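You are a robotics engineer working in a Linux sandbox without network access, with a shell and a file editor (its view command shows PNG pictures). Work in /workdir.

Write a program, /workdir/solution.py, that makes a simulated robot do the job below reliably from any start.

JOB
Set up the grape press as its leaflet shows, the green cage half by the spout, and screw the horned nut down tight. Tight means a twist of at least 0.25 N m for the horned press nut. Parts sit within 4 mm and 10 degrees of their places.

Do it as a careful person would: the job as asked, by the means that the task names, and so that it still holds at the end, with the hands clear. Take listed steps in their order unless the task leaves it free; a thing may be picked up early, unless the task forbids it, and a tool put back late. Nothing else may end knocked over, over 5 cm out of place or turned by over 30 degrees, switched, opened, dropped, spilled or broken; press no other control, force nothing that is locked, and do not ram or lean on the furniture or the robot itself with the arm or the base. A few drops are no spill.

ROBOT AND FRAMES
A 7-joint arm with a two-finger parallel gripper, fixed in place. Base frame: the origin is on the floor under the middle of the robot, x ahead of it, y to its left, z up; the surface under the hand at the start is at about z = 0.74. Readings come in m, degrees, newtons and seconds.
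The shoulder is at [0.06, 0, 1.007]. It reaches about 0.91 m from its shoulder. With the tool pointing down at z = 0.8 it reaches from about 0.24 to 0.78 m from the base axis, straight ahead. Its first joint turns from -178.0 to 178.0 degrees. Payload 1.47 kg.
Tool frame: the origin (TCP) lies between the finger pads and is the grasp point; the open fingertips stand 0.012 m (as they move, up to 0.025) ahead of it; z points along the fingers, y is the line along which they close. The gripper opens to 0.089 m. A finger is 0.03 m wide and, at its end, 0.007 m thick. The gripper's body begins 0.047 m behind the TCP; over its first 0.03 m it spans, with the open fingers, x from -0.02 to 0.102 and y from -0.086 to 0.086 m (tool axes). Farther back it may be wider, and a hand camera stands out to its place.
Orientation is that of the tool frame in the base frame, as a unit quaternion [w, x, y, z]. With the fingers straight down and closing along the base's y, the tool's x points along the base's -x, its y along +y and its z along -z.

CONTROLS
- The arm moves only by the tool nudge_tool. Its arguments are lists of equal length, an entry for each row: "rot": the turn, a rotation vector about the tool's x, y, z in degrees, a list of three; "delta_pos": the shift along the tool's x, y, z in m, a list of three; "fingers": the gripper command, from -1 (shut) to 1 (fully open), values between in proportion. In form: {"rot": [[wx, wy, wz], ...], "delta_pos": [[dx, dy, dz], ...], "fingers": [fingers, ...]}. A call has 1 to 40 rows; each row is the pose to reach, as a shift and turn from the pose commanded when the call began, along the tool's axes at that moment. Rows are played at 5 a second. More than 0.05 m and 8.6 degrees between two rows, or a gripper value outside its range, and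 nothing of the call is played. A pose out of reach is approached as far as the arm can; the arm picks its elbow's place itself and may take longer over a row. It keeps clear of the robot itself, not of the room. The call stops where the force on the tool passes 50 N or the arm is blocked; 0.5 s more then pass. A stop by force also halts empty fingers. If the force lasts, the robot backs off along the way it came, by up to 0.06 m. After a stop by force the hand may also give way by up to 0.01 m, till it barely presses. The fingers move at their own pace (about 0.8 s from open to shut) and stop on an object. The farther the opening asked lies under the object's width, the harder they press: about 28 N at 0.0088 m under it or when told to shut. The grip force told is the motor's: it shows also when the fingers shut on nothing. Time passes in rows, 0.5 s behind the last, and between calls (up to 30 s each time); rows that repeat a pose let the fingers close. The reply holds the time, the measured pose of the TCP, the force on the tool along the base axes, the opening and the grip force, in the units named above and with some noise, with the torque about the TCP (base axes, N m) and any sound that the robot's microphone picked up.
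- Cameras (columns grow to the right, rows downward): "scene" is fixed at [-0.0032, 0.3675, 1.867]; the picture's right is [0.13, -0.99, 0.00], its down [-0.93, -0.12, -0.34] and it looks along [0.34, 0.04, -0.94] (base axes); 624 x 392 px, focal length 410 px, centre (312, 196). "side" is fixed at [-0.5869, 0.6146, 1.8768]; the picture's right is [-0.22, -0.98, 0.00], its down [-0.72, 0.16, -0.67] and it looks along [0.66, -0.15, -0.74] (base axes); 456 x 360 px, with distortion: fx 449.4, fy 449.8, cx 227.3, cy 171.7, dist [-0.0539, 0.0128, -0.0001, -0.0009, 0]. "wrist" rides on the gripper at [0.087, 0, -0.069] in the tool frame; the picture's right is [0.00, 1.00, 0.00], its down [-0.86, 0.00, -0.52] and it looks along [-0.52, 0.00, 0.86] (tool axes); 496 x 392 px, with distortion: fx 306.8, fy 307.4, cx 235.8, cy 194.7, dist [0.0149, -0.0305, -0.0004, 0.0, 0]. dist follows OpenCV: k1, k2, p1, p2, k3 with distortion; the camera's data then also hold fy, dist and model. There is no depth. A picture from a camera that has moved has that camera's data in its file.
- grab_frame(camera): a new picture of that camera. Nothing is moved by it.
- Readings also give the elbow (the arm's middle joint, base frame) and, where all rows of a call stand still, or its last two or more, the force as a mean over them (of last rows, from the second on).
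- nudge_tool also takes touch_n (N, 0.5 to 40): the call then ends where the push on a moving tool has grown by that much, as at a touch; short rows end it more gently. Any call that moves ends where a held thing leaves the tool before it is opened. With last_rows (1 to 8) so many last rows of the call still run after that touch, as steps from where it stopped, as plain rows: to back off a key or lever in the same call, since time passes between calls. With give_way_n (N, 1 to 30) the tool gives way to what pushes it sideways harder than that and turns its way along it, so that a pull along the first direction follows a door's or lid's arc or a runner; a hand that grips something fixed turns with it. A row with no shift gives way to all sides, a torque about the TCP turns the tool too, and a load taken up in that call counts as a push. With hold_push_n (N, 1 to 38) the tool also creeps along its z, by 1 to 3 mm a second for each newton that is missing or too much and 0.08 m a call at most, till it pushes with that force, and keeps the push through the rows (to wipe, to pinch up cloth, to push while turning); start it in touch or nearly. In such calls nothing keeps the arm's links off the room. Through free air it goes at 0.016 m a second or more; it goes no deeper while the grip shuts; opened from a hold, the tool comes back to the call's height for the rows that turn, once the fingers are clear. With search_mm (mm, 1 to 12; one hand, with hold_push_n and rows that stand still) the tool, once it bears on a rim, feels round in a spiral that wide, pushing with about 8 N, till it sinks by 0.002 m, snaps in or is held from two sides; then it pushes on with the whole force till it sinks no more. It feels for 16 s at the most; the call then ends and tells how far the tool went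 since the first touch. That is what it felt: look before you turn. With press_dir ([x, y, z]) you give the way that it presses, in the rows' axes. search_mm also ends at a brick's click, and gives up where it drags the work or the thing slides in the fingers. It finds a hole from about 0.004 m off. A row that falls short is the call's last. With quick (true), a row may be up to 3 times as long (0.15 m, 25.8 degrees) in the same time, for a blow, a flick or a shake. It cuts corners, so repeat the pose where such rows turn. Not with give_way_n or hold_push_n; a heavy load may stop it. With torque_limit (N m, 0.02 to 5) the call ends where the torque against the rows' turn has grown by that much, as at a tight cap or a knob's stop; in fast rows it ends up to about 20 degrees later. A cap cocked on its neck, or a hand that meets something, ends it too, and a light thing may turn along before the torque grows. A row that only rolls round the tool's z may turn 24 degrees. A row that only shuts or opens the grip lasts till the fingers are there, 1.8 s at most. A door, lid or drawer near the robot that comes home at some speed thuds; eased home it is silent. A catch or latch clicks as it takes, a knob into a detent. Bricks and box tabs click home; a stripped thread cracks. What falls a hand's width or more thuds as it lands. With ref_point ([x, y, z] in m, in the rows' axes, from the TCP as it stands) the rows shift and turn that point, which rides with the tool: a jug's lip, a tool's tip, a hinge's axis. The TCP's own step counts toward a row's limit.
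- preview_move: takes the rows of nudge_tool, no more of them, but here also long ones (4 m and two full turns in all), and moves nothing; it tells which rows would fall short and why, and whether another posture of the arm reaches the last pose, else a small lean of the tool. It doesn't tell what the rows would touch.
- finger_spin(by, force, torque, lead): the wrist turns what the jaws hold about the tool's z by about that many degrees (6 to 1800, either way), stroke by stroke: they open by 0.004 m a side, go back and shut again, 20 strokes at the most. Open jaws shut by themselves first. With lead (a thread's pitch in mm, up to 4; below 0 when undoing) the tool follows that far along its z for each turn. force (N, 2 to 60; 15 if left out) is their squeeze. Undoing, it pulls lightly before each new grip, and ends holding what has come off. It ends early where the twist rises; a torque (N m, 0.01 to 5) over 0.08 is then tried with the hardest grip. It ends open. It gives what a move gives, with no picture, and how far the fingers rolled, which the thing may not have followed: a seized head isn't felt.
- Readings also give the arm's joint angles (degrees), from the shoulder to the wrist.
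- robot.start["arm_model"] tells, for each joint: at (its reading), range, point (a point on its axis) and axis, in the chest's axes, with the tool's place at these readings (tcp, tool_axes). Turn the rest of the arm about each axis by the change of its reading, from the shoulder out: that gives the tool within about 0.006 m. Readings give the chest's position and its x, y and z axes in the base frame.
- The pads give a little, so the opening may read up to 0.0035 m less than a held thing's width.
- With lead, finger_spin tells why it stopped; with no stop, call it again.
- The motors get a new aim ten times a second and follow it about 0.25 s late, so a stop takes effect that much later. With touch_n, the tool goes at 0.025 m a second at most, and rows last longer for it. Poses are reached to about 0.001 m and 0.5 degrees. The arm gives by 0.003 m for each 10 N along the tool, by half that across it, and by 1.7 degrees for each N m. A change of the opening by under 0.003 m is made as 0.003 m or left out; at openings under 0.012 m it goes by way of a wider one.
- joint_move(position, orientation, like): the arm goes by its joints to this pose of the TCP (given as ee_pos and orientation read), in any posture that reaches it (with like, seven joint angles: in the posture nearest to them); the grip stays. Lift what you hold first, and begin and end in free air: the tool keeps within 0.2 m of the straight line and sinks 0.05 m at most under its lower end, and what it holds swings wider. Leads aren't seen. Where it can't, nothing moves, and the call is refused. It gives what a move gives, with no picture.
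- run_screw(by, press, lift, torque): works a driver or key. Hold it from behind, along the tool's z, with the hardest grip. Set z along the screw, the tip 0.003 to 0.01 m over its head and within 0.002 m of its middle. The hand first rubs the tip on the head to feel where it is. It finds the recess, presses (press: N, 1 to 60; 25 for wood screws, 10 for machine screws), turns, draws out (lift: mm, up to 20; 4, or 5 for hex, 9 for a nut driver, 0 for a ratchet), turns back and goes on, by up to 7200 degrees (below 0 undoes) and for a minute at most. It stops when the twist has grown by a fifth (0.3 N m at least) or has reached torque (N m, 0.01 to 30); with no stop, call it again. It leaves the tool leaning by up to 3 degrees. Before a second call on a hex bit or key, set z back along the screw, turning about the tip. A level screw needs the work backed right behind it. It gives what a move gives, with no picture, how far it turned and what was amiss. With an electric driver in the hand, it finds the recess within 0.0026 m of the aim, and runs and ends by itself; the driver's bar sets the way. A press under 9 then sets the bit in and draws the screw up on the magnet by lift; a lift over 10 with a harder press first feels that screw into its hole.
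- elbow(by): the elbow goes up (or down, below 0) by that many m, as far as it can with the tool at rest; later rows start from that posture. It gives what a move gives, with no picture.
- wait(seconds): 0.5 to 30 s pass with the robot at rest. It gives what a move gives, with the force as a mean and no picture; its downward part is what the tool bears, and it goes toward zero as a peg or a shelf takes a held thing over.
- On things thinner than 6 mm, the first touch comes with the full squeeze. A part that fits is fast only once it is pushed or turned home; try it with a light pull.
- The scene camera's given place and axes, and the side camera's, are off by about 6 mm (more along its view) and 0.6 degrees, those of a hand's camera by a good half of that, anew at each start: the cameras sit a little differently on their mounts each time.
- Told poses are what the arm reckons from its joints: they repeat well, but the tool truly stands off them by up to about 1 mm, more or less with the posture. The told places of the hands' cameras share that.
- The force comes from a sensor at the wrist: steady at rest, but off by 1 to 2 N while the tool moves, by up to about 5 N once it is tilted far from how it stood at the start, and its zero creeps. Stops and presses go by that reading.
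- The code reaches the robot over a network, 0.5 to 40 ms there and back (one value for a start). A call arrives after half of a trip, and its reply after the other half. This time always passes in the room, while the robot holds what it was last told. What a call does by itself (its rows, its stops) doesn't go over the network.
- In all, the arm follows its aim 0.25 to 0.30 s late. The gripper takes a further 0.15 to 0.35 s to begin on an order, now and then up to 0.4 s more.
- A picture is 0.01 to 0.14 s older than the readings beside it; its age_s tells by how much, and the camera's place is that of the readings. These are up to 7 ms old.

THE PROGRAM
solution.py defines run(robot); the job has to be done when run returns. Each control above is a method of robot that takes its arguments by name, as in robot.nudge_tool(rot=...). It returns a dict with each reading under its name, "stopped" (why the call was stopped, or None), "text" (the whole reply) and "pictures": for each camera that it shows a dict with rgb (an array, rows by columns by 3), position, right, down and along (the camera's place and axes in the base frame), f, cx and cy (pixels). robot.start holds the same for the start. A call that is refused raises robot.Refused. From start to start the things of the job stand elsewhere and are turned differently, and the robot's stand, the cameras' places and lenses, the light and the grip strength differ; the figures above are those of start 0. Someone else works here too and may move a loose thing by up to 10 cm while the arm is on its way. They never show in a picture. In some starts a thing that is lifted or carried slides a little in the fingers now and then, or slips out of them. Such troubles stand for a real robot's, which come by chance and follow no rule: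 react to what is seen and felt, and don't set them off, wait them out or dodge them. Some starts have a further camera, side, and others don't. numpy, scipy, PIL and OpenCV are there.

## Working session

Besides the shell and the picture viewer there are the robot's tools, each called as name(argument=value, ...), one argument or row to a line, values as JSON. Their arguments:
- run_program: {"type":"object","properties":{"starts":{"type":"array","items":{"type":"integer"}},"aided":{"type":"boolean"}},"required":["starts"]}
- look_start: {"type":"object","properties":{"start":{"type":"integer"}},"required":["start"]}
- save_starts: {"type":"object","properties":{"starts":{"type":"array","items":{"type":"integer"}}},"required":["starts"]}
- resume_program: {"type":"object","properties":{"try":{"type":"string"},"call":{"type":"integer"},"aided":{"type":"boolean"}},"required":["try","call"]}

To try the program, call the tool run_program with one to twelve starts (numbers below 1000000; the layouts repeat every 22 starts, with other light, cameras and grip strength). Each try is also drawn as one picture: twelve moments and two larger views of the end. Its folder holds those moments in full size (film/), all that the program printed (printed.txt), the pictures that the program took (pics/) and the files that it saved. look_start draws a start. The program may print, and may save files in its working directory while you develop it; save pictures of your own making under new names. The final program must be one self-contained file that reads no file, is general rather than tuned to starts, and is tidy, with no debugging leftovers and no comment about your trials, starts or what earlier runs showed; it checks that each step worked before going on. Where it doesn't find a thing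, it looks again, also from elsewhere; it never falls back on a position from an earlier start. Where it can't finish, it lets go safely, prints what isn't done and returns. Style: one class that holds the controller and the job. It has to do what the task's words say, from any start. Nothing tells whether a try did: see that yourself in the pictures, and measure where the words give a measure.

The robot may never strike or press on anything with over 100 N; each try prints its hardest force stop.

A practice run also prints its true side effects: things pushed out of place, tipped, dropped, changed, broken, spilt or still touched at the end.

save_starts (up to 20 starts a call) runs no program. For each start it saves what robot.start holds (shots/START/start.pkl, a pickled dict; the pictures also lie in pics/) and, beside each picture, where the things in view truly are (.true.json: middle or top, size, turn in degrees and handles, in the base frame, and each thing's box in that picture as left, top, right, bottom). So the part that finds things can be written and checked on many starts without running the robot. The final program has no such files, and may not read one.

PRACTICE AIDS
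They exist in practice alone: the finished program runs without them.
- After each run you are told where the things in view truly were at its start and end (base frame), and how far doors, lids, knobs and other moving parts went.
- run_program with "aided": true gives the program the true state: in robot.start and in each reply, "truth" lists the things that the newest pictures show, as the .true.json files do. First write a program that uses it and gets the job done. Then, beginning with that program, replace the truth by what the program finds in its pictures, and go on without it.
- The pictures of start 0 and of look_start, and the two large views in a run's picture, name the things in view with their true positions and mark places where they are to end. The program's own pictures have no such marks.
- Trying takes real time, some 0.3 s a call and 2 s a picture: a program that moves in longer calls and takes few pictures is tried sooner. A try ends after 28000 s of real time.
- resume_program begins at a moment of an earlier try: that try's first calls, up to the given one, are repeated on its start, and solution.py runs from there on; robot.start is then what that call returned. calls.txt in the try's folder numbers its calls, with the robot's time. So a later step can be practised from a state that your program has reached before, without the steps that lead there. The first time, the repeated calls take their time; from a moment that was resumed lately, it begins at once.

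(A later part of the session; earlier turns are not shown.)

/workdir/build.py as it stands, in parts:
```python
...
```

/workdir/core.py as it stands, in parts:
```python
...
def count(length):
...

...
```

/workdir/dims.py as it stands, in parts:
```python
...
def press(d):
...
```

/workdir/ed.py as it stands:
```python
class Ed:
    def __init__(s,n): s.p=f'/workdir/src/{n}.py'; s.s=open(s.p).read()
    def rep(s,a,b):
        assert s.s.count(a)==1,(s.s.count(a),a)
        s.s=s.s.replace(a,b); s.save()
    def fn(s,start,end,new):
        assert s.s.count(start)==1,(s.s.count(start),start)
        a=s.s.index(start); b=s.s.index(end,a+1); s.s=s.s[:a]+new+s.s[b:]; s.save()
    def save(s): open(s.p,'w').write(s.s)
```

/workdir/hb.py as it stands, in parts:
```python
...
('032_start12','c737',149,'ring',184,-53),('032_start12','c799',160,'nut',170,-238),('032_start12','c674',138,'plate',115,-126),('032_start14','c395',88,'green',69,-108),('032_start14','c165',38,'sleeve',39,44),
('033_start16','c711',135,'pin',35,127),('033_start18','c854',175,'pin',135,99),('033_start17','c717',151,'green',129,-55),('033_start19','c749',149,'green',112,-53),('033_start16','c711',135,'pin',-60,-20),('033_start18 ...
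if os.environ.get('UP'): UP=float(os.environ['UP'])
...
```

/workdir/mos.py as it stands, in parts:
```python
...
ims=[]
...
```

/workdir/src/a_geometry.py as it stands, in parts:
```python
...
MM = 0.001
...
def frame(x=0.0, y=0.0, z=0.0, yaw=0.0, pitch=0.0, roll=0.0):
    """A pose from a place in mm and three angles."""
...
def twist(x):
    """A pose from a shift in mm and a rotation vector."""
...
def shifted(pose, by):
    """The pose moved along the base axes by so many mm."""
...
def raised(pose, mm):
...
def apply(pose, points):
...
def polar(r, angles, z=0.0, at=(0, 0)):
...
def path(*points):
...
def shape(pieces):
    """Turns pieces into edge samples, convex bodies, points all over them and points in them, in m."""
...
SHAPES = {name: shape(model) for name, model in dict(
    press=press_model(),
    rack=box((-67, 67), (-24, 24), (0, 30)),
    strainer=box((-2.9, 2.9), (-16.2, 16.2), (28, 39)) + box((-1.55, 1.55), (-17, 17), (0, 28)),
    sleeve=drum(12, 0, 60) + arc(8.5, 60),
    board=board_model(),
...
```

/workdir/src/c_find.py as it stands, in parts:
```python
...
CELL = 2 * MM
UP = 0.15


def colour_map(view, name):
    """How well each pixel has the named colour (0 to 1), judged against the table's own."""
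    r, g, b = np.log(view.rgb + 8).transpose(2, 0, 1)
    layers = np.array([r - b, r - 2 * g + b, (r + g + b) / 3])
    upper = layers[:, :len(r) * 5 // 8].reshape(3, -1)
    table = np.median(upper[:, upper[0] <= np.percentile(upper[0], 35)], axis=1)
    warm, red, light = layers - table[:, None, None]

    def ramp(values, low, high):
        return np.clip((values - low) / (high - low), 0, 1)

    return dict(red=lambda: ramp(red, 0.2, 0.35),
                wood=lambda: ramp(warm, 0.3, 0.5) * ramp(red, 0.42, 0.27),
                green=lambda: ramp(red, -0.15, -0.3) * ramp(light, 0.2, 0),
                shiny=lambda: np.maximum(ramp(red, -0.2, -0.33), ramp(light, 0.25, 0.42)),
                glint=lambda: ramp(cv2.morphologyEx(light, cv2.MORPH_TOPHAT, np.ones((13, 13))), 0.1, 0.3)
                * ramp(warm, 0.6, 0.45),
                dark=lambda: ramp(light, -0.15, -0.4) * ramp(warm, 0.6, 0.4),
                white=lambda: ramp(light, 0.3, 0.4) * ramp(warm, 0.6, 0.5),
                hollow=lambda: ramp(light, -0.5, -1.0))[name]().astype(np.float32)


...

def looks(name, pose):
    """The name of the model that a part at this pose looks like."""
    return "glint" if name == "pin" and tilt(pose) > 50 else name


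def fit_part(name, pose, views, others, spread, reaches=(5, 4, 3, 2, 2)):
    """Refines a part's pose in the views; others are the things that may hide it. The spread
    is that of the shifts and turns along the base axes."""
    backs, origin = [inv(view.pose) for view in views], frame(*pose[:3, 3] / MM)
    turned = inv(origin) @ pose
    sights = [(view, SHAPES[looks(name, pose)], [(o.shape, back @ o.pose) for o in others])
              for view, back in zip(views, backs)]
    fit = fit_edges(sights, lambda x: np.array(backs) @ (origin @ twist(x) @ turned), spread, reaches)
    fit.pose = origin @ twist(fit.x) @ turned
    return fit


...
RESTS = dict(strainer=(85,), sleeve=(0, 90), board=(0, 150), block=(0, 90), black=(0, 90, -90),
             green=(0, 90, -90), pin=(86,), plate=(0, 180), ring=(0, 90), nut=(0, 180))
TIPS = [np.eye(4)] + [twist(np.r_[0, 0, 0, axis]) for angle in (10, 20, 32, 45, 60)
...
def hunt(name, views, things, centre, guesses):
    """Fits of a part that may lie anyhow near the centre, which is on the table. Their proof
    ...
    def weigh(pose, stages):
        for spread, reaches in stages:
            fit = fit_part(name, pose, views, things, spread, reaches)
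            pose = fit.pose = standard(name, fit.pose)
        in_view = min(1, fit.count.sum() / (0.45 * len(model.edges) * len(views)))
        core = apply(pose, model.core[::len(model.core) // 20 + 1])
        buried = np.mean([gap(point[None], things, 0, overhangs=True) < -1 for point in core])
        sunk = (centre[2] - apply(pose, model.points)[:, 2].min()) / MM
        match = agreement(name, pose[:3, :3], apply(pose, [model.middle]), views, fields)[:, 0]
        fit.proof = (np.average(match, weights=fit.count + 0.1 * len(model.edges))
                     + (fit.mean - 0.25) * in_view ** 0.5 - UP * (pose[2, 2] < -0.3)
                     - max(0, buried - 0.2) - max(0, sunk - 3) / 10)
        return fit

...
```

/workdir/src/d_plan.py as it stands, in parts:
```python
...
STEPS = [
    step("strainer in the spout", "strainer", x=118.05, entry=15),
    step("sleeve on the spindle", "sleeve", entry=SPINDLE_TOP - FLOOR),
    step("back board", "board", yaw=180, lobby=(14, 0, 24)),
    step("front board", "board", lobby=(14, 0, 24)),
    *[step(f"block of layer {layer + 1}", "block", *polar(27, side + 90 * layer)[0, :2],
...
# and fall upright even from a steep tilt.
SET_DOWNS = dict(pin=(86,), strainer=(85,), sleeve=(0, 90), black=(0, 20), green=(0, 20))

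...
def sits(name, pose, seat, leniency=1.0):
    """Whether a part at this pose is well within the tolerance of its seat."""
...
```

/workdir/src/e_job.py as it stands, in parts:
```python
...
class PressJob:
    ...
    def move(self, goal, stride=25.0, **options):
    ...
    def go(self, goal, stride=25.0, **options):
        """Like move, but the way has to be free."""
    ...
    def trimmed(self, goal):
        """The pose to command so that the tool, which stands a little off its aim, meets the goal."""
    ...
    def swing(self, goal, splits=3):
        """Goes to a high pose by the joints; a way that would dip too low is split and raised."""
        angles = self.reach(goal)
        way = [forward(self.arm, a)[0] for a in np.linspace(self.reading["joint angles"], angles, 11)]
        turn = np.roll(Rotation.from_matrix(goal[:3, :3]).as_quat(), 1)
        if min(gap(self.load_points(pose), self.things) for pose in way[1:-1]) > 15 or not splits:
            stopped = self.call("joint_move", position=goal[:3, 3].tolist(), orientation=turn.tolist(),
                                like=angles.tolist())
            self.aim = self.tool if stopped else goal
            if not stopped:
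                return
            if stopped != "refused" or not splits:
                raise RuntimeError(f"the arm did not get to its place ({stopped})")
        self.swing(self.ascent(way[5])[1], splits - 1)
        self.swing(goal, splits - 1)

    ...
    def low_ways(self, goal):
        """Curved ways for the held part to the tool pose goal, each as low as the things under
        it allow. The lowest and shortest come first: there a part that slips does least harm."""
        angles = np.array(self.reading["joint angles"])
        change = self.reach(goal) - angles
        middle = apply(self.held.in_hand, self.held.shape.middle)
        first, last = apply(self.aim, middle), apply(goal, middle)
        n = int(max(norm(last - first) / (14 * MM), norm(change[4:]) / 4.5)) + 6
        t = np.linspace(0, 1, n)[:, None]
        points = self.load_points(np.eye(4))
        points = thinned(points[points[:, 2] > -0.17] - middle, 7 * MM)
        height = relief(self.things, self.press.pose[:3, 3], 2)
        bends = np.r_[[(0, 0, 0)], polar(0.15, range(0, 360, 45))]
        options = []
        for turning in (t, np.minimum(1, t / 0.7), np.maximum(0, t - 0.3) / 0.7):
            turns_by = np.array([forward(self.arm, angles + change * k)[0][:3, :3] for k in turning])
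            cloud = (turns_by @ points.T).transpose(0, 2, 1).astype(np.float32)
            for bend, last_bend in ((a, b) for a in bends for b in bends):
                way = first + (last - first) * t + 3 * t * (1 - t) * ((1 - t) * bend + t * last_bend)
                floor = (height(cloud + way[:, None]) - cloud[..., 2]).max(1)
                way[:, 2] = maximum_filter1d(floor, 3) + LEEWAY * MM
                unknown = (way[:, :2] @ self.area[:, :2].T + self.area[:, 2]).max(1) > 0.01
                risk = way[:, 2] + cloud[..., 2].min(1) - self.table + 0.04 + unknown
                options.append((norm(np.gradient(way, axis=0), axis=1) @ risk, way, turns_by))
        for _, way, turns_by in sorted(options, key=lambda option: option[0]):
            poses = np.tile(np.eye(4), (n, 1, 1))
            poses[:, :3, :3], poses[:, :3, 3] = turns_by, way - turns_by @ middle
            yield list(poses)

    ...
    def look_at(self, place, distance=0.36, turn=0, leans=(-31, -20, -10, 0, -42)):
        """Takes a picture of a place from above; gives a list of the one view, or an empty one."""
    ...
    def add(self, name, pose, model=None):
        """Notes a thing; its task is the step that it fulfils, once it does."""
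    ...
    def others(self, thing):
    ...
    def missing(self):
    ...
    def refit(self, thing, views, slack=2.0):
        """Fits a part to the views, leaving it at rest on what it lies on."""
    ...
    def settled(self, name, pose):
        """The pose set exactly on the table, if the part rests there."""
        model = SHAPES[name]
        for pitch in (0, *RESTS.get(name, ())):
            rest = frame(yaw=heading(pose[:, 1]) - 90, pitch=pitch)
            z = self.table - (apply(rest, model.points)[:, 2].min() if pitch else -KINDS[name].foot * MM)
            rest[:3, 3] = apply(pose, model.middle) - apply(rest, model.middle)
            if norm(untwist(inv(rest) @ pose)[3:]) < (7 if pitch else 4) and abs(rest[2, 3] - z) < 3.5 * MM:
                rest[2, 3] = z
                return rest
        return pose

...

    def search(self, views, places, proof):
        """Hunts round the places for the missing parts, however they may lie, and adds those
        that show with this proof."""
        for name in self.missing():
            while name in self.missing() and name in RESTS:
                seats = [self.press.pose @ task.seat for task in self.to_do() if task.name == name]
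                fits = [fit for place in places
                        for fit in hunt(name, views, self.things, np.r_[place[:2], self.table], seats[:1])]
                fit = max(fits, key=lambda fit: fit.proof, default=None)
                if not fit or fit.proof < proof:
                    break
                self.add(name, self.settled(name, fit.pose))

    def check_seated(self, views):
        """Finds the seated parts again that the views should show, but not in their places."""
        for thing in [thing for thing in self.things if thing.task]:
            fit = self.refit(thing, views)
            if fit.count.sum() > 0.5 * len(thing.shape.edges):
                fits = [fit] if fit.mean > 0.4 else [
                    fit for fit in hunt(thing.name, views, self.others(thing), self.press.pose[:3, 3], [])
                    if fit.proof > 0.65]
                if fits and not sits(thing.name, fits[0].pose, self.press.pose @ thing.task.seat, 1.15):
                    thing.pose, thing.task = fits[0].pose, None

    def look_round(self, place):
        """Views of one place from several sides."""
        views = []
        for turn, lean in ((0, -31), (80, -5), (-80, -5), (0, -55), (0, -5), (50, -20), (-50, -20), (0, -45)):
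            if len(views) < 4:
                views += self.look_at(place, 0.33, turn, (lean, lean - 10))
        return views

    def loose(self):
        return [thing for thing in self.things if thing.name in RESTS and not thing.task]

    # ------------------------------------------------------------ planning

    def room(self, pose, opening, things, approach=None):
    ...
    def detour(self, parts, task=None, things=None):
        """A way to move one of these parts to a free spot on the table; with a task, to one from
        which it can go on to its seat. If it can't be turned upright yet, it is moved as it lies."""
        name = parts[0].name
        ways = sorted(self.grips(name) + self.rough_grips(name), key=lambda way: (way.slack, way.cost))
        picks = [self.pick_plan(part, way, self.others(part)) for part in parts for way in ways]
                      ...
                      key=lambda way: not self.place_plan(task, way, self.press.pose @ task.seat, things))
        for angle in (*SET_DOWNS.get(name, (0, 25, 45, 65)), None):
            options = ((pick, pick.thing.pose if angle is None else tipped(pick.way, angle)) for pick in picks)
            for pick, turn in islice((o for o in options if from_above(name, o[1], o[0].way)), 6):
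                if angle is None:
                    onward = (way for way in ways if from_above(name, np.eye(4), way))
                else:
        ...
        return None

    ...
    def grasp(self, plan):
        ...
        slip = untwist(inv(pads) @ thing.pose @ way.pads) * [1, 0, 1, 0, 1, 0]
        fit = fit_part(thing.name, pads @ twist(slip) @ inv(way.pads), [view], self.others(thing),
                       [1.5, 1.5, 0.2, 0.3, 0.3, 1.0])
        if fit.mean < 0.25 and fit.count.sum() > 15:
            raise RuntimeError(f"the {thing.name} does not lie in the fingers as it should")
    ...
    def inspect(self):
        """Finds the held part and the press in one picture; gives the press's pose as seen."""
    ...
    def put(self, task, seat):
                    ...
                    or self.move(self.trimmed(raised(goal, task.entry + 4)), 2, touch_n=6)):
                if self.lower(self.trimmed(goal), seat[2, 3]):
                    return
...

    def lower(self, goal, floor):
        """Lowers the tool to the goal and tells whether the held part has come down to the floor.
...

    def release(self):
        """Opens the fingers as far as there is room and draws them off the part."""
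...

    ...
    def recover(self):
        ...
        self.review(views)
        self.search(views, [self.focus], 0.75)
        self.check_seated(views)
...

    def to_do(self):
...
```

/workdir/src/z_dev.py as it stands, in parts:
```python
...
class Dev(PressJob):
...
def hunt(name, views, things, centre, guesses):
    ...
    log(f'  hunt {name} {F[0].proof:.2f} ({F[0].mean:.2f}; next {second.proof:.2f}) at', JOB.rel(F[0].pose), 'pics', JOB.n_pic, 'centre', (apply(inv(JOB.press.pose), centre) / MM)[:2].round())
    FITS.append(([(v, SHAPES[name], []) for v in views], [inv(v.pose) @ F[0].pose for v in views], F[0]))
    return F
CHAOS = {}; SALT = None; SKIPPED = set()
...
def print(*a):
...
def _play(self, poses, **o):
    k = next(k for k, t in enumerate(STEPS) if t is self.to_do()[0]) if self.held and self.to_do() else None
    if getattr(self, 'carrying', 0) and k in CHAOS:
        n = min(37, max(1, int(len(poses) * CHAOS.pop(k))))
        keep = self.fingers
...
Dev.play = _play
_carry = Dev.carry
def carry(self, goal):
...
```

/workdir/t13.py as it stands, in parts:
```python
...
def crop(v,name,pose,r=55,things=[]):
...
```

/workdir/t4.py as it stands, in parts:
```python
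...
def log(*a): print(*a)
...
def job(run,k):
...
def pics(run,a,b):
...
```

```bash
cd /workdir && sleep 120; cat /tmp/o1.txt; cat > t18.py <<'E'
exec(open('/workdir/t13.py').read().split("if __name__")[0])
j=job('032_start15','c181'); P=j.press.pose
a=[crop(v,'board',P@frame(-93,63,63,147,55,180),70,[j.press]) for v in pics('032_start15',41,44)]
b=[crop(v,'board',P@frame(-83,57,55,147,55,0),70,[j.press]) for v in pics('032_start15',41,44)]
j=job('033_start17','c717'); P=j.press.pose
c=[crop(v,'green',P@frame(321.3,-77.2,0.3,160.8,0,0),110,[j.press]) for v in pics('033_start17',151,154)]
cv2.imwrite('/workdir/v/a.png',cv2.resize(np.vstack([np.hstack(a),np.hstack(b),np.hstack(c)]),None,fx=1.3,fy=1.3))
E
python3 t18.py
```

```text
1 black 37s 0.68(m0.57 )[-98 -117 81|90 81 -88] 0.50(m0.48 )[-180 -115 82|89 81 91]
5 black 31s 0.92(m0.66 )[-131 -177 -0|57 -0 0] 0.75(m0.58 )[-131 -177 81|57 -0 -180]
6 green 37s 0.65(m0.62 )[9 -13 42|-4 0 -4] 0.52(m0.51 )[11 -7 123|-4 0 175]
13 green 30s 0.92(m0.74 )[140 -92 81|-93 84 -92] 0.64(m0.56 )[222 -94 80|-94 84 86]
17 green 29s 0.68(m0.59 )[321 -77 82|161 0 179] 0.64(m0.52 )[320 -77 -0|160 -0 -0]
18 green 29s 0.60(m0.45 )[184 -66 81|53 86 85] 0.54(m0.45 )[253 -112 80|170 89 21]
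21 black 31s 0.57(m0.63 )[-111 -294 -0|12 -0 0] 0.43(m0.54 )[-111 -295 82|12 -0 -179]
22 black 29s 0.78(m0.66 )[-129 -182 12|47 7 4] 0.65(m0.57 )[-117 -178 93|47 7 -175]
23 green 24s 0.79(m0.63 )[104 -134 -0|-7 -7 0] 0.68(m0.54 )[93 -133 81|-7 -7 -179]
24 black 26s 0.85(m0.67 )[-154 -258 0|25 -0 0] 0.69(m0.60 )[-154 -258 82|25 0 -179]
```

View /workdir/v/a.png

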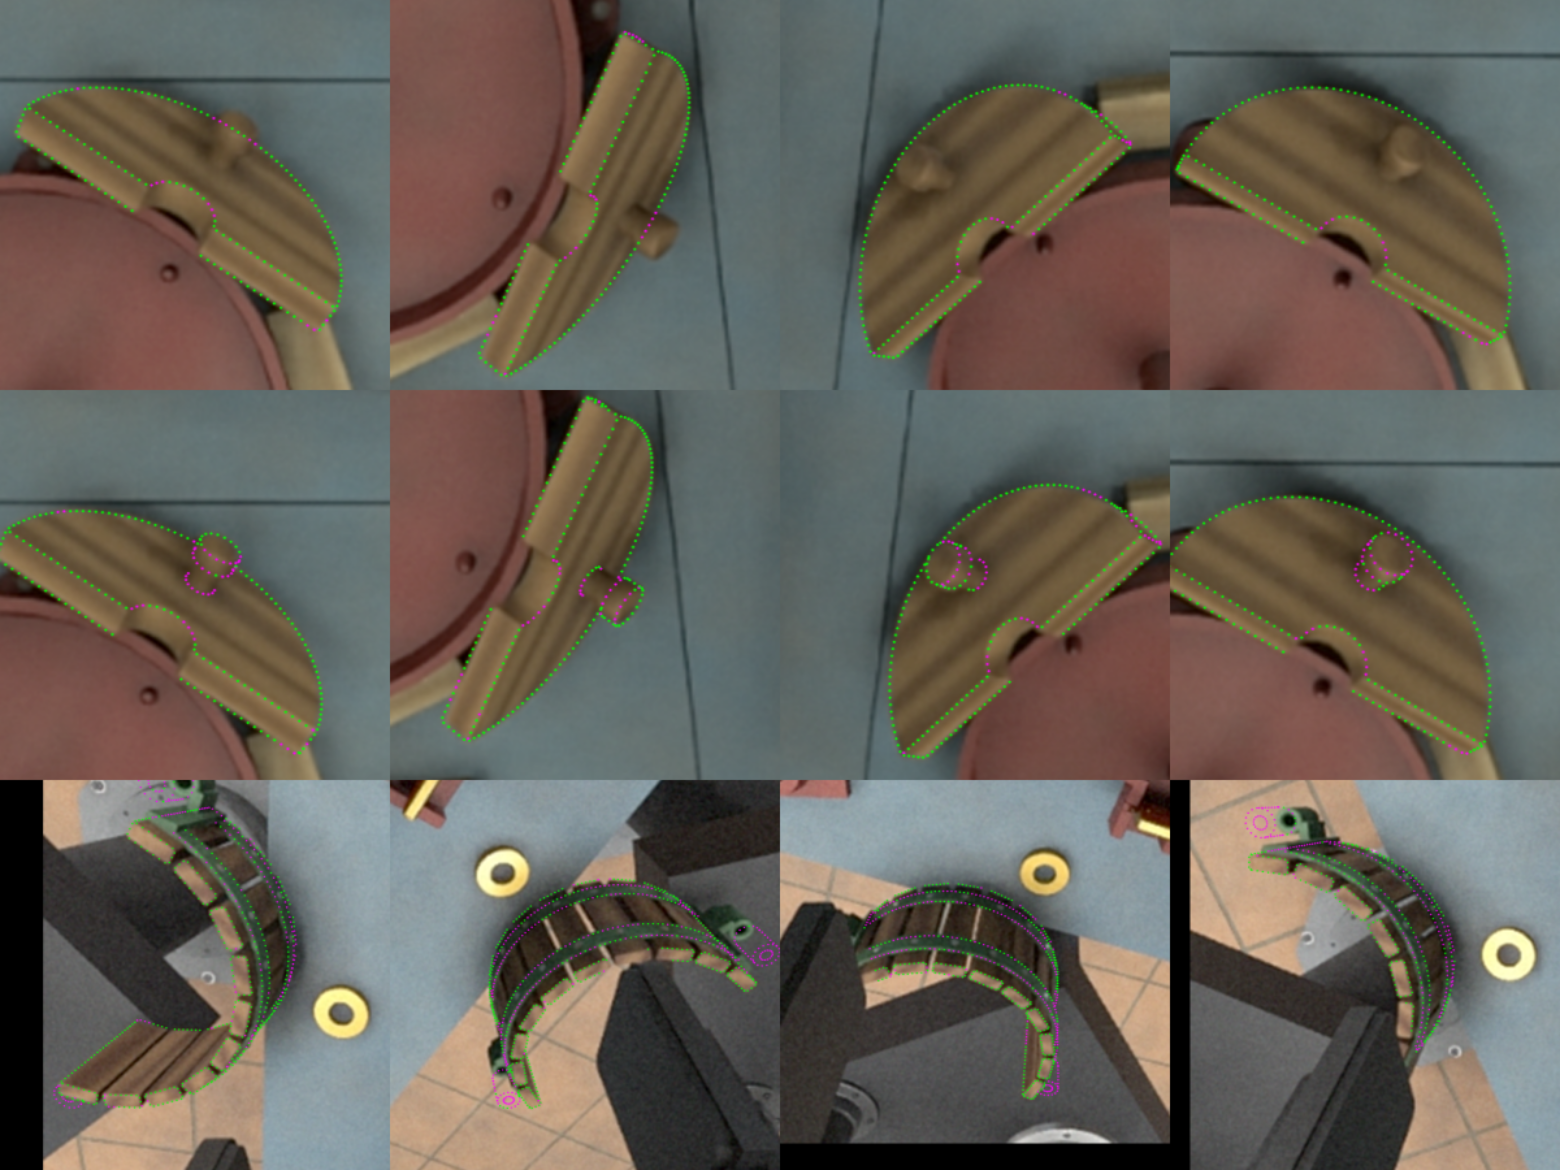

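```bash
cd /workdir && cat > t18.py <<'E'
exec(open('/workdir/t4.py').read())
out=[]
for run,a in [('033_start16',118),('033_start16',119),('033_start19',137),('033_start19',138),('032_start14',143),('032_start14',146),('035_start24',9),('035_start29',9)]:
    v=pics(run,a,a)[0]
    r,g,b=np.log(v.rgb+8).transpose(2,0,1); layers=np.array([r-b,r-2*g+b,(r+g+b)/3]); upper=layers[:,:len(r)*5//8].reshape(3,-1)
    warm,red,light=layers-np.median(upper[:,upper[0]<=np.percentile(upper[0],35)],axis=1)[:,None,None]
    w=colour_map(v,'white')>0.3
    im=v.raw[...,::-1].copy(); im[w&(warm<0.15)]=(0,0,255); im[w&(warm>=0.15)]=(0,255,0)
    print(run,a,np.percentile(warm[w],[5,25,50,75,95]) if w.any() else '')
    out.append(cv2.resize(im,None,fx=.7,fy=.7))
cv2.imwrite('/workdir/v/a.png',np.vstack([np.hstack(out[:4]),np.hstack(out[4:])]))
E
python3 t18.py
```

```text
033_start16 118 [-0.08 -0.04 -0.02  0.01  0.04]
033_start16 119 [0.31 0.31 0.31 0.31 0.32]
033_start19 137 [-0.09 -0.08 -0.06 -0.02  0.04]
033_start19 138 [0.01 0.28 0.29 0.3  0.31]
032_start14 143 [0.3  0.31 0.32 0.32 0.33]
032_start14 146 [0.16 0.17 0.18 0.2  0.22]
035_start24 9 [-0.02  0.05  0.11  0.32  0.33]
035_start29 9 [0.26 0.28 0.29 0.3  0.31]
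```

View /workdir/v/a.png

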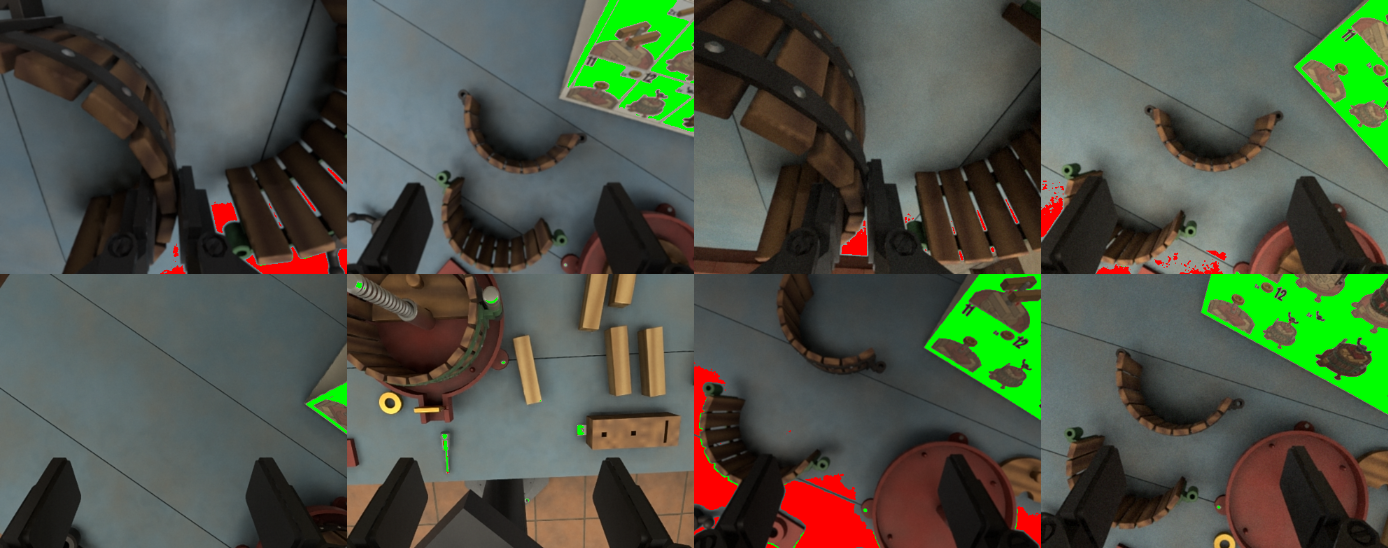

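```bash
cd /workdir && cat > /tmp/e3.py <<'E'
import sys; sys.path.insert(0,'/workdir')
from ed import Ed
c=Ed('c_find')
c.rep('''white=lambda: ramp(light, 0.3, 0.4) * ramp(warm, 0.6, 0.5),''','''white=lambda: ramp(light, 0.1, 0.25) * ramp(abs(warm - 0.34), 0.16, 0.1),''')
c.rep('''UP = 0.15
''','')
c.rep('''        fit.proof = (np.average(match, weights=fit.count + 0.1 * len(model.edges))
                     + (fit.mean - 0.25) * in_view ** 0.5 - UP * (pose[2, 2] < -0.3)
''','''        knob_hidden = name == "board" and pose[2, 2] < -0.3    # this would spare it its faintest edges
        fit.proof = (np.average(match, weights=fit.count + 0.1 * len(model.edges))
                     + (fit.mean - 0.25) * in_view ** 0.5 - 0.15 * knob_hidden
''')
d=Ed('d_plan')
d.rep('''black=(0, 20), green=(0, 20))''','''black=(0, 20, 90), green=(0, 20, 90))''')
e=Ed('e_job')
e.rep('''        for pitch in (0, *RESTS.get(name, ())):
''','''        for pitch in (0, *RESTS[name]) if name in ("pin", "strainer", "sleeve") else (0,):
''')
e.rep('''SET_DOWNS.get(name, (0, 25, 45, 65))''','''SET_DOWNS.get(name, (0, 25, 45, 65, 75))''')
e.rep('''                if angle is None:
                    onward''','''                if angle is None or angle > 80 and name in ("black", "green"):
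                    onward''')
e.rep('''            if stopped != "refused" or not splits:
                raise RuntimeError(f"the arm did not get to its place ({stopped})")
''','''            if stopped != "refused":
                raise RuntimeError(f"the arm did not get to its place ({stopped})")
            if not splits:
                return self.go(goal)
''')
e.fn('''    def search(self''','''    def loose(self)''','''    def search(self, views, places, proof):
        """Hunts round the places for the missing parts, however they may lie, and adds those
        that show with this proof. Where one shows in doubt, it is looked at from closer by."""
        for name in self.missing():
            while name in self.missing() and name in RESTS:
                seats = [self.press.pose @ task.seat for task in self.to_do() if task.name == name]
                fits = [fit for place in places
                        for fit in hunt(name, views, self.things, np.r_[place[:2], self.table], seats[:1])]
                fit = max(fits, key=lambda fit: fit.proof, default=None)
                if fit and 0.25 < fit.proof < 0.8:
                    place = apply(fit.pose, SHAPES[name].middle)
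                    views += self.look_round(place, 0.33 if name in ("black", "green") else 0.27, 20)
                    fit = [*hunt(name, views, self.things, np.r_[place[:2], self.table], [fit.pose]), fit][0]
                if not fit or fit.proof < proof:
                    break
                self.add(name, self.settled(name, fit.pose))

    def check_seated(self, views):
        """Finds the seated parts again that the views should show, but not in their places."""
        for thing in [thing for thing in self.things if thing.task]:
            fit = self.refit(thing, views)
            if fit.count.sum() > 0.5 * len(thing.shape.edges):
                fits = [fit] if fit.mean > 0.5 else [
                    fit for fit in hunt(thing.name, views, self.others(thing), self.press.pose[:3, 3], [fit.pose])
                    if fit.proof > 0.65]
                if fits and not sits(thing.name, fits[0].pose, self.press.pose @ thing.task.seat, 1.3):
                    thing.pose, thing.task = fits[0].pose, None

    def look_round(self, place, distance=0.33, side=0):
        """Views of one place from several sides."""
        views = []
        for turn, lean in ((0, -31), (80, -5), (-80, -5), (0, -55), (0, -5), (50, -20), (-50, -20), (0, -45)):
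            if len(views) < 4:
                views += self.look_at(place, distance, turn + side, (lean, lean - 10))
        return views

''')
e.rep('''self.search(views, [self.focus], 0.75)''','''self.search(views, [self.focus], 0.62)''')
e.rep('''        fit = fit_part(thing.name, pads @ twist(slip) @ inv(way.pads), [view], self.others(thing),
                       [1.5, 1.5, 0.2, 0.3, 0.3, 1.0])
''','''        expected = pads @ twist(slip) @ inv(way.pads)
        fit = fit_part(thing.name, expected, [view], self.others(thing), [1.5, 1.5, 0.2, 0.3, 0.3, 1.0])
        if fit.mean < 0.3:    # a part that lay badly may have turned as the fingers shut
            wide = fit_part(thing.name, expected, [view], self.others(thing), [3, 3, 2, 3, 3, 3],
                            (20, 14, 10, 6, 4, 3, 2))
            fit = wide if wide.mean > fit.mean + 0.1 else fit
''')
e.rep('''if self.lower(self.trimmed(goal), seat[2, 3]):''','''if self.lower(self.trimmed(goal), seat[2, 3], task.entry > 0):''')
e.fn('''    def lower(self''','''    def release(self)''','''    def lower(self, goal, floor, guided):
        """Lowers the tool to the goal and tells whether the held part has come down to the floor.
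        Where a guided part catches, it is eased off and tried a little to the side."""
        asides = [(0, 0, 0), *polar(1.5, range(0, 360, 90)), *polar(3, range(30, 390, 60))]
        for aside in asides * 2 if guided else asides[:1]:
            target, height = shifted(goal, aside), (self.aim - goal)[2, 3] / MM
            if height < 15 and norm(aside) > 2:
                continue
            self.move(raised(target, height), 1, touch_n=8)
            if height < 15:
                self.move(raised(target, -3), 0.6, touch_n=3)
            elif not (self.move(raised(target, height - 10), 0.7, touch_n=5)
                      or self.move(raised(target, 5), 3, touch_n=6)):
                self.move(raised(goal, 5), 1, touch_n=8)
                self.move(raised(goal, -3), 0.6, touch_n=3)
            self.inspect()
            if self.held.pose[2, 3] - floor < 2.5 * MM:
                return True
            self.go(raised(self.aim, 2.5), 1.5)
        return False

''')
e.rep('''                unknown = (way[:, :2] @ self.area[:, :2].T + self.area[:, 2]).max(1) > 0.01
                risk = way[:, 2] + cloud[..., 2].min(1) - self.table + 0.04 + unknown
''','''                outside = (way[:, :2] @ self.area[:, :2].T + self.area[:, 2]).max(1)
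                risk = (way[:, 2] + cloud[..., 2].min(1) - self.table + 0.04 + (outside > 0.01)
                        + np.maximum(0, outside + 0.05))
''')
e.rep('''it allow. The lowest and shortest come first: there a part that slips does least harm."""''','''it allow. The lowest and shortest, far from the table's edge, come first: there a part
        that slips does least harm."""''')
z=Ed('z_dev')
z.rep('''    if getattr(self, 'carrying', 0) and k in CHAOS:
        n = min(37, max(1, int(len(poses) * CHAOS.pop(k))))''','''    if getattr(self, 'carrying', 0) and CHAOS.get(k) and getattr(self, 'for_real', 1):
        f = CHAOS[k].pop(0) if isinstance(CHAOS[k], list) else CHAOS.pop(k); COUNT[id(STEPS[k])] = 0
        n = min(37, max(1, int(len(poses) * f)))''')
z.rep('''_carry = Dev.carry''','''_put = Dev.put
def put(self, task, seat):
    self.for_real = any(task is t for t in STEPS)
    return _put(self, task, seat)
Dev.put = put
TRIES = 60
_carry = Dev.carry''')
z.rep('''FITS.append(([(v, SHAPES[name], [])''','''FITS.append(([(v, SHAPES[looks(name, F[0].pose)], [])''')
E
python3 /tmp/e3.py; sed -i "s/'c619',118/'c619',119/; s/'c685',137/'c685',138/; /environ.get('UP')/d" hb.py; grep -n "pic 1[12][0-9]\|step r" runs/033_start16/log.txt | head -0; python3 hb.py 8 15 21; grep -n "thing.shape, covers\|SHAPES\[" src/e_job.py
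```

```text
8 pin 5s 0.04(m0.41 )[-54 59 118|-108 81 0] -0.04(m0.38 )[-62 45 121|-103 86 0]
15 pin 7s 0.78(m0.66 )[51 118 3|-179 84 -0] 0.57(m0.56 )[-25 116 12|179 83 180]
21 black 22s 0.85(m0.62 )[-111 -294 -0|12 -0 0] 0.71(m0.53 )[-111 -295 82|12 0 -179]
215:        thing = Bag(name=name, pose=pose, shape=model or SHAPES[name], task=None)
267:            fit = fit_edges([fingers] + [(view, SHAPES["press"], []) for view in trusted],
293:        model = SHAPES[name]
318:                free = gap(apply(pose, SHAPES[name].core), rivals, overhangs=True) > 0
363:                    place = apply(fit.pose, SHAPES[name].middle)
632:            fit = fit_edges([(view, thing.shape, covers)], lambda x: [back @ held @ twist(x) @ inv(pads)],
```

```bash
cd /workdir && CHAOS="{12:[0.2,0.45],13:[0.15,0.35,0.55]}" python3 build.py resume 035_start35 12 14
```

```text
resume at call 419
built resume 2050
```

resume_program(
  try="035_start35",
  call=419,
)

```text
start 35: the program ran to its end; ended at 2116 s after 579 calls; force stops 0; side effects: none; picture: runs/036_start35/film.png
truly, at the start (base frame, m): black-banded cage half middle [0.298, 0.647, 0.781], turned -55.0 degrees; green-banded cage half middle [0.155, 0.571, 0.781], turned -38.0 degrees; half-moon board middle [0.538, 0.436, 0.756], turned -68.0 degrees; half-moon board middle [0.688, 0.304, 0.756], turned -69.0 degrees; press block middle [0.272, 0.301, 0.752], turned 73.0 degrees; press block middle [0.437, 0.276, 0.752], turned 59.0 degrees; press block middle [0.531, 0.254, 0.752], turned 41.0 degrees; press block middle [0.581, 0.221, 0.752], turned 41.0 degrees; press block middle [0.617, 0.162, 0.752], turned 25.0 degrees; press block middle [0.731, 0.147, 0.752], turned 31.0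 degrees; spindle sleeve middle [0.308, 0.2, 0.77], turned -25.0 degrees; red pressure plate middle [0.08, 0.468, 0.75], turned -16.0 degrees; brass thrust ring middle [0.221, 0.412, 0.744], turned -12.0 degrees; cage pin middle [0.428, 0.144, 0.779], turned -45.0 degrees; cage pin middle [0.459, 0.114, 0.779], turned -45.0 degrees; brass spout strainer middle [0.495, 0.078, 0.775], turned 45.0 degrees
truly, at the end (base frame, m): black-banded cage half middle [0.401, 0.472, 0.817], turned 135.0 degrees; green-banded cage half middle [0.349, 0.419, 0.817], turned -45.0 degrees; half-moon board middle [0.398, 0.47, 0.793], turned -45.0 degrees; half-moon board middle [0.351, 0.421, 0.793], turned 135.0 degrees; press block middle [0.354, 0.465, 0.802], turned 41.0 degrees; press block middle [0.396, 0.426, 0.802], turned 41.0 degrees; press block middle [0.393, 0.465, 0.826], turned 135.0 degrees; press block middle [0.357, 0.425, 0.826], turned -45.0 degrees; press block middle [0.357, 0.466, 0.85], turned 45.0 degrees; press block middle [0.395, 0.428, 0.85], turned -135.0 degrees; spindle sleeve middle [0.376, 0.446, 0.806], turned -10.0 degrees; red pressure plate middle [0.08, 0.468, 0.75], turned -16.0 degrees; brass thrust ring middle [0.221, 0.412, 0.744], turned -12.0 degrees; cage pin middle [0.442, 0.377, 0.833], turned 84.0 degrees; cage pin middle [0.262, 0.343, 0.778], turned 169.0 degrees; brass spout strainer middle [0.292, 0.363, 0.795], turned 135.0 degrees
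gave up 13: the second pin was not found
```

```bash
cd /workdir && python3 sm.py 036; grep "hunt\|  plan\|=== step" runs/036_start35/log.txt | cut -c1-200 | awk '!/hunt pin -?0\.[01]/' | head -50
```

```text
036_start35 last step 13 
  s12 @419 DROP pin [145 225 51|135]; now pin[151 214 3|156 86 -0] todo 5; @470 DROP pin [61 171 21|77]; now pin[70 172 3|-161 86 0] todo 5; staged:pin 
  s13 staged:pin @583 p111 grasp: pin does not lie in fingers as it should now todo 4; staged:pin @641 DROP pin [77 137 24|10 82 -44]; now pin[78 133 3|53 86 0] todo 4; @754 DROP pin [165 19 53|58 56 -38]; now pin[163 35 3|119 86 -0] todo 4; @867 DROP pin [190 -44 36|92 32 -35]; missing ['pin'] now todo 4 pin; @941 p196 plan: second pin was not found missing ['pin'] now todo 4 pin; @998 p214 plan: second pin was not found GAVE UP 13;
=== step 12 after call 419
  plan pin [175.2 251.3 0.0|135.1 0.0 0.0] lean 0 app None pads [ 0.  0. 71.] [90.  0.] tcp 79.1 open 30 cost 3.4 seat [0.0 96.0 54.6|-0.0 0.0 0.0]
=== step r after call 434
  hunt pin 0.74 (0.57; next 0.40) at [152.0 215.3 1.9|156.5 82.4 -0.0] pics 85 centre [146. 225.]
  hunt pin 0.70 (0.53; next 0.31) at [151.0 215.0 3.5|156.1 83.0 -0.0] pics 89 centre [117. 231.]
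=== step 12 after call 470
  plan pin [174.5 293.7 0.0|135.0 0.0 0.0] lean 0 app None pads [ 0.  0. 71.] [105.   0.] tcp 79.1 open 30 cost 3.5 seat [0.0 96.0 54.6|-15.0 0.0 0.0]
=== step r after call 485
  hunt pin 0.72 (0.57; next 0.43) at [69.8 172.3 3.1|-161.4 83.6 -0.0] pics 95 centre [ 61. 171.]
  hunt pin 0.69 (0.52; next 0.29) at [69.9 172.9 3.6|-161.2 83.7 0.0] pics 99 centre [ 34. 160.]
  hunt block 0.21 (0.54; next 0.16) at [-1.0 33.0 48.8|176.4 -0.1 -9.1] pics 99 centre [0. 0.]
  hunt block 0.20 (0.29; next 0.13) at [6.0 48.1 114.0|179.9 -0.0 -25.2] pics 99 centre [0. 0.]
=== step 12 after call 521
  plan pin [151.5 215.5 3.1|155.7 86.0 -0.0] lean 4 app None pads [ 0.  0. 69.] [180. -90.] tcp 69.0 open 30 cost -1.0 seat [21.6 270.1 3.1|0.0 86.0 0.0]
=== step 12 after call 550
  plan pin [21.6 269.9 3.1|-0.1 86.0 0.0] lean 46 app None pads [ 0.  0. 71.] [180.  40.] tcp 79.7 open 30 cost 8.4 seat [0.0 96.0 54.6|-75.0 0.0 0.0]
=== step 13 after call 583
  plan pin [70.0 172.9 3.1|-161.2 86.0 0.0] lean 19 app None pads [ 0.  0. 69.] [-0. 75.] tcp 74.2 open 30 cost -1.0 seat [26.7 190.9 3.1|30.0 86.0 -0.0]
=== step r after call 595
  hunt block 0.34 (0.78; next 0.29) at [-1.2 -27.4 121.6|-179.7 0.0 -1.9] pics 115 centre [0. 0.]
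=== step 13 after call 612
  plan pin [70.5 172.6 3.1|-161.5 86.0 0.0] lean 34 app None pads [ 0.  0. 69.] [180. -60.] tcp 68.1 open 30 cost -1.0 seat [26.7 190.9 3.1|30.0 86.0 0.0]
=== step 13 after call 641
  plan pin [25.6 191.2 3.1|30.1 86.0 -0.0] lean 46 app None pads [ 0.  0. 71.] [180.  40.] tcp 79.7 open 30 cost 7.6 seat [-0.0 -96.0 54.6|90.0 0.0 0.0]
=== step r after call 656
  hunt pin 0.68 (0.59; next 0.00) at [79.9 132.3 4.6|58.6 85.3 0.0] pics 126 centre [ 99. 169.]
  hunt pin 0.54 (0.45; next 0.10) at [80.1 131.9 5.4|59.2 85.2 0.0] pics 130 centre [100. 165.]
  hunt block 0.27 (0.50; next 0.25) at [-1.2 26.9 121.0|179.0 -0.9 -6.8] pics 130 centre [0. 0.]
  hunt black 0.16 (0.57; next 0.03) at [-0.6 -0.4 36.4|179.6 -0.2 0.2] pics 130 centre [0. 0.]
  hunt pin 0.53 (0.45; next 0.07) at [77.5 133.8 4.6|51.9 85.9 -0.0] pics 144 centre [ 99. 169.]
  hunt pin 0.64 (0.56; next 0.08) at [78.4 133.2 3.6|56.7 84.4 0.0] pics 144 centre [140. 110.]
  hunt pin 0.65 (0.57; next 0.21) at [79.9 132.2 4.5|58.7 85.3 0.0] pics 144 centre [-20. 190.]
  hunt pin 0.68 (0.56; next 0.20) at [79.3 132.4 4.7|54.5 86.2 0.0] pics 144 centre [130. 330.]
  hunt pin 0.58 (0.50; next 0.06) at [78.6 132.9 8.1|53.6 89.4 0.0] pics 148 centre [102. 164.]
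=== step 13 after call 754
  plan pin [78.6 133.0 3.1|53.6 86.0 0.0] lean 39 app None pads [ 0.  0. 71.] [180.  47.] tcp 77.0 open 30 cost 7.8 seat [-0.0 -96.0 54.6|90.0 0.0 0.0]
=== step r after call 769
  hunt pin 0.63 (0.51; next 0.18) at [163.7 36.1 3.9|120.3 84.1 -0.0] pics 154 centre [159.  54.]
  hunt pin 0.57 (0.50; next 0.18) at [163.5 35.9 3.9|120.0 84.2 -0.0] pics 158 centre [144.  69.]
  hunt board 0.20 (0.41; next 0.02) at [1.0 0.0 33.4|2.2 -2.5 1.9] pics 158 centre [0. 0.]
  hunt block 0.31 (0.58; next 0.17) at [-0.1 -26.6 51.4|173.3 -2.5 0.2] pics 158 centre [0. 0.]
  hunt black 0.15 (0.52; next 0.03) at [-0.6 -0.5 35.8|-180.0 -0.2 0.2] pics 158 centre [0. 0.]
  hunt pin 0.62 (0.51; next 0.07) at [163.4 36.0 4.2|120.1 83.8 -0.0] pics 172 centre [159.  54.]
  hunt pin 0.61 (0.50; next 0.28) at [165.4 37.2 4.0|122.7 84.1 -0.0] pics 172 centre [130. -90.]
  hunt pin 0.58 (0.50; next 0.21) at [163.5 36.1 3.6|120.0 84.4 -0.0] pics 172 centre [140. 110.]
  hunt pin 0.59 (0.52; next 0.20) at [163.4 35.7 6.2|119.7 86.7 -0.0] pics 176 centre [144.  69.]
=== step 13 after call 867
  plan pin [163.4 35.7 3.1|119.7 86.0 -0.0] lean 32 app None pads [ 0.  0. 71.] [180.  54.] tcp 74.2 open 30 cost 8.1 seat [-0.0 -96.0 54.6|105.0 0.0 0.0]
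=== step r after call 882
  hunt board 0.23 (0.44; next 0.04) at [-0.6 0.5 35.3|0.6 0.1 0.6] pics 182 centre [0. 0.]
```

```bash
cd /workdir && python3 mos.py v/a.png 4 0.5 036_start35/110 036_start35/111 036_start35/117 036_start35/118 036_start35/179 036_start35/180 036_start35/181 036_start35/182; grep -A12 "=== step .* after call \(521\|550\|583\|612\|641\)$" runs/036_start35/log.txt | grep "refit\|grasp \|fits" | cut -c1-170; grep "hunt pin" runs/036_start35/log.txt | tail -28 | head -6
```

```text
> grasp 
  refit glint 0.62 n84 [-1.1   0.35  0.    0.    0.    0.03] -> [152.0 214.4 3.1|155.7 86.0 -0.0]
  grasp glint 0.48 n83 [-0.05 -0.88  0.01 -0.   -0.01  0.99]
> grasp 
  refit glint 0.59 n86 [-0.61 -1.53 -0.01  0.    0.    0.07] -> [23.1 270.5 3.1|-0.0 86.0 -0.0]
  grasp glint 0.35 n81 [ 0.51  0.38  0.46 -0.07 -0.08 -1.73]
> grasp 
  refit glint 0.46 n48 [0.52 0.83 0.02 0.   0.   0.2 ] -> [69.1 172.7 3.1|-161.0 86.0 0.0]
> grasp 
  refit glint 0.57 n85 [ 0.45 -0.7   0.01  0.    0.   -0.63] -> [70.7 173.4 3.1|-162.1 86.0 -0.0]
  grasp glint 0.37 n54 [-1.32 -1.38 -0.3   0.51 -0.21 -0.82]
> grasp 
  refit glint 0.52 n86 [ 0.65 -1.2  -0.    0.    0.   -0.46] -> [26.0 192.5 3.1|29.6 86.0 -0.0]
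  grasp glint 0.41 n84 [ 0.19 -0.29  0.    0.01 -0.    0.23]
  hunt pin -0.01 (0.41; next -0.13) at [6.1 -90.8 55.1|169.3 5.5 0.0] pics 172 centre [ -70. -330.]
  hunt pin -0.04 (0.32; next -0.07) at [-69.5 -54.6 105.4|-33.7 89.3 -0.0] pics 172 centre [ -90. -170.]
  hunt pin 0.61 (0.50; next 0.28) at [165.4 37.2 4.0|122.7 84.1 -0.0] pics 172 centre [130. -90.]
  hunt pin 0.58 (0.50; next 0.21) at [163.5 36.1 3.6|120.0 84.4 -0.0] pics 172 centre [140. 110.]
  hunt pin -0.10 (0.39; next -0.16) at [-21.6 23.3 199.0|160.3 47.0 180.0] pics 172 centre [-20. 190.]
  hunt pin -0.12 (0.31; next -0.18) at [55.9 377.7 1.7|-94.8 84.9 0.0] pics 172 centre [-50. 350.]
```

View /workdir/v/a.png

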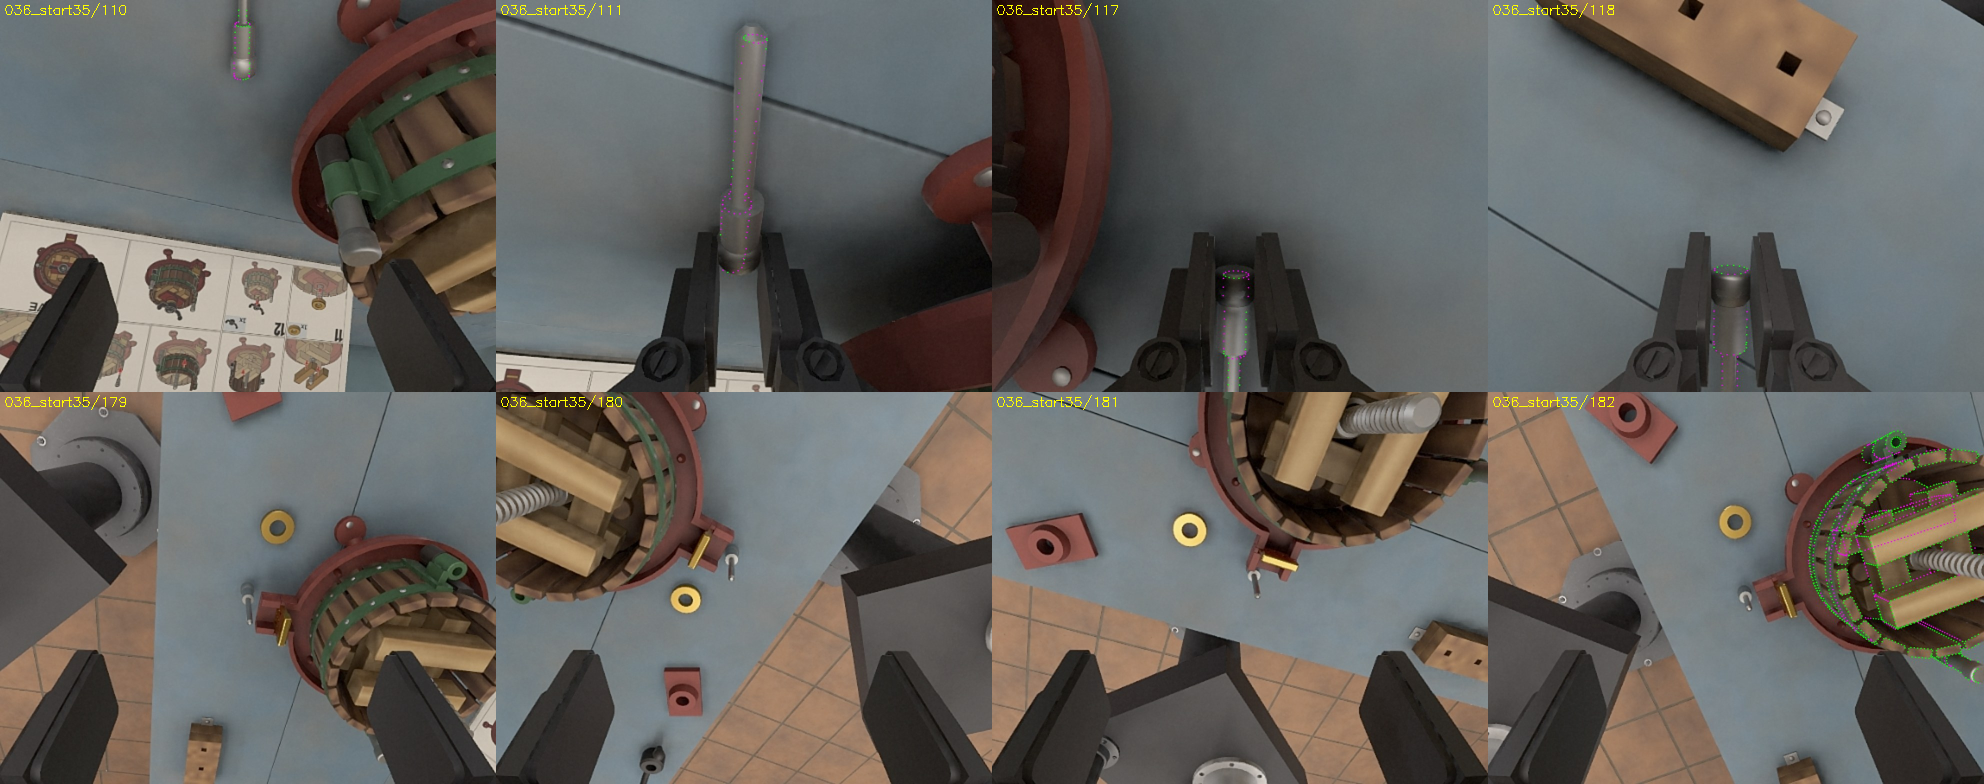

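```bash
cd /workdir && cat > /tmp/e4.py <<'E'
import sys; sys.path.insert(0,'/workdir')
from ed import Ed
c=Ed('c_find')
c.fn('def looks(','def fit_part(','''def looks(name, pose, distance=0.3):
    """The name of the model that a part, turned like this, looks like from this distance."""
    return "glint" if name == "pin" and abs(pose[2, 2]) < 0.65 and distance > 0.18 else name


''')
c.rep('''    sights = [(view, SHAPES[looks(name, pose)], [(o.shape, back @ o.pose) for o in others])
              for view, back in zip(views, backs)]''','''    model = SHAPES[looks(name, pose, norm((views[0].pose - pose)[:3, 3]))]
    sights = [(view, model, [(o.shape, back @ o.pose) for o in others]) for view, back in zip(views, backs)]''')
c.rep('pin=(86,), plate','pin=(86, 180), plate')
e=Ed('e_job')
e.rep('''if fit and 0.25 < fit.proof < 0.8:''','''if fit and 0.25 < fit.proof < 0.7:''')
e.rep('''self.look_round(place, 0.33 if name in ("black", "green") else 0.27, 20)''','''self.look_round(place, 25)''')
e.rep('''def look_round(self, place, distance=0.33, side=0):''','''def look_round(self, place, side=0):''')
e.rep('''self.look_at(place, distance, turn + side''','''self.look_at(place, 0.33, turn + side''')
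e.rep('''it is looked at from closer by."""''','''it is looked at again."""''')
e.rep('''[self.focus], 0.62)''','''[self.focus], 0.5)''')
E
python3 /tmp/e4.py;  CHAOS="{10:[0.2,0.35,0.5],11:[0.3,0.45,0.6,0.75]}" python3 build.py resume 035_start36 10 12
```

```text
resume at call 353
built resume 2050
```

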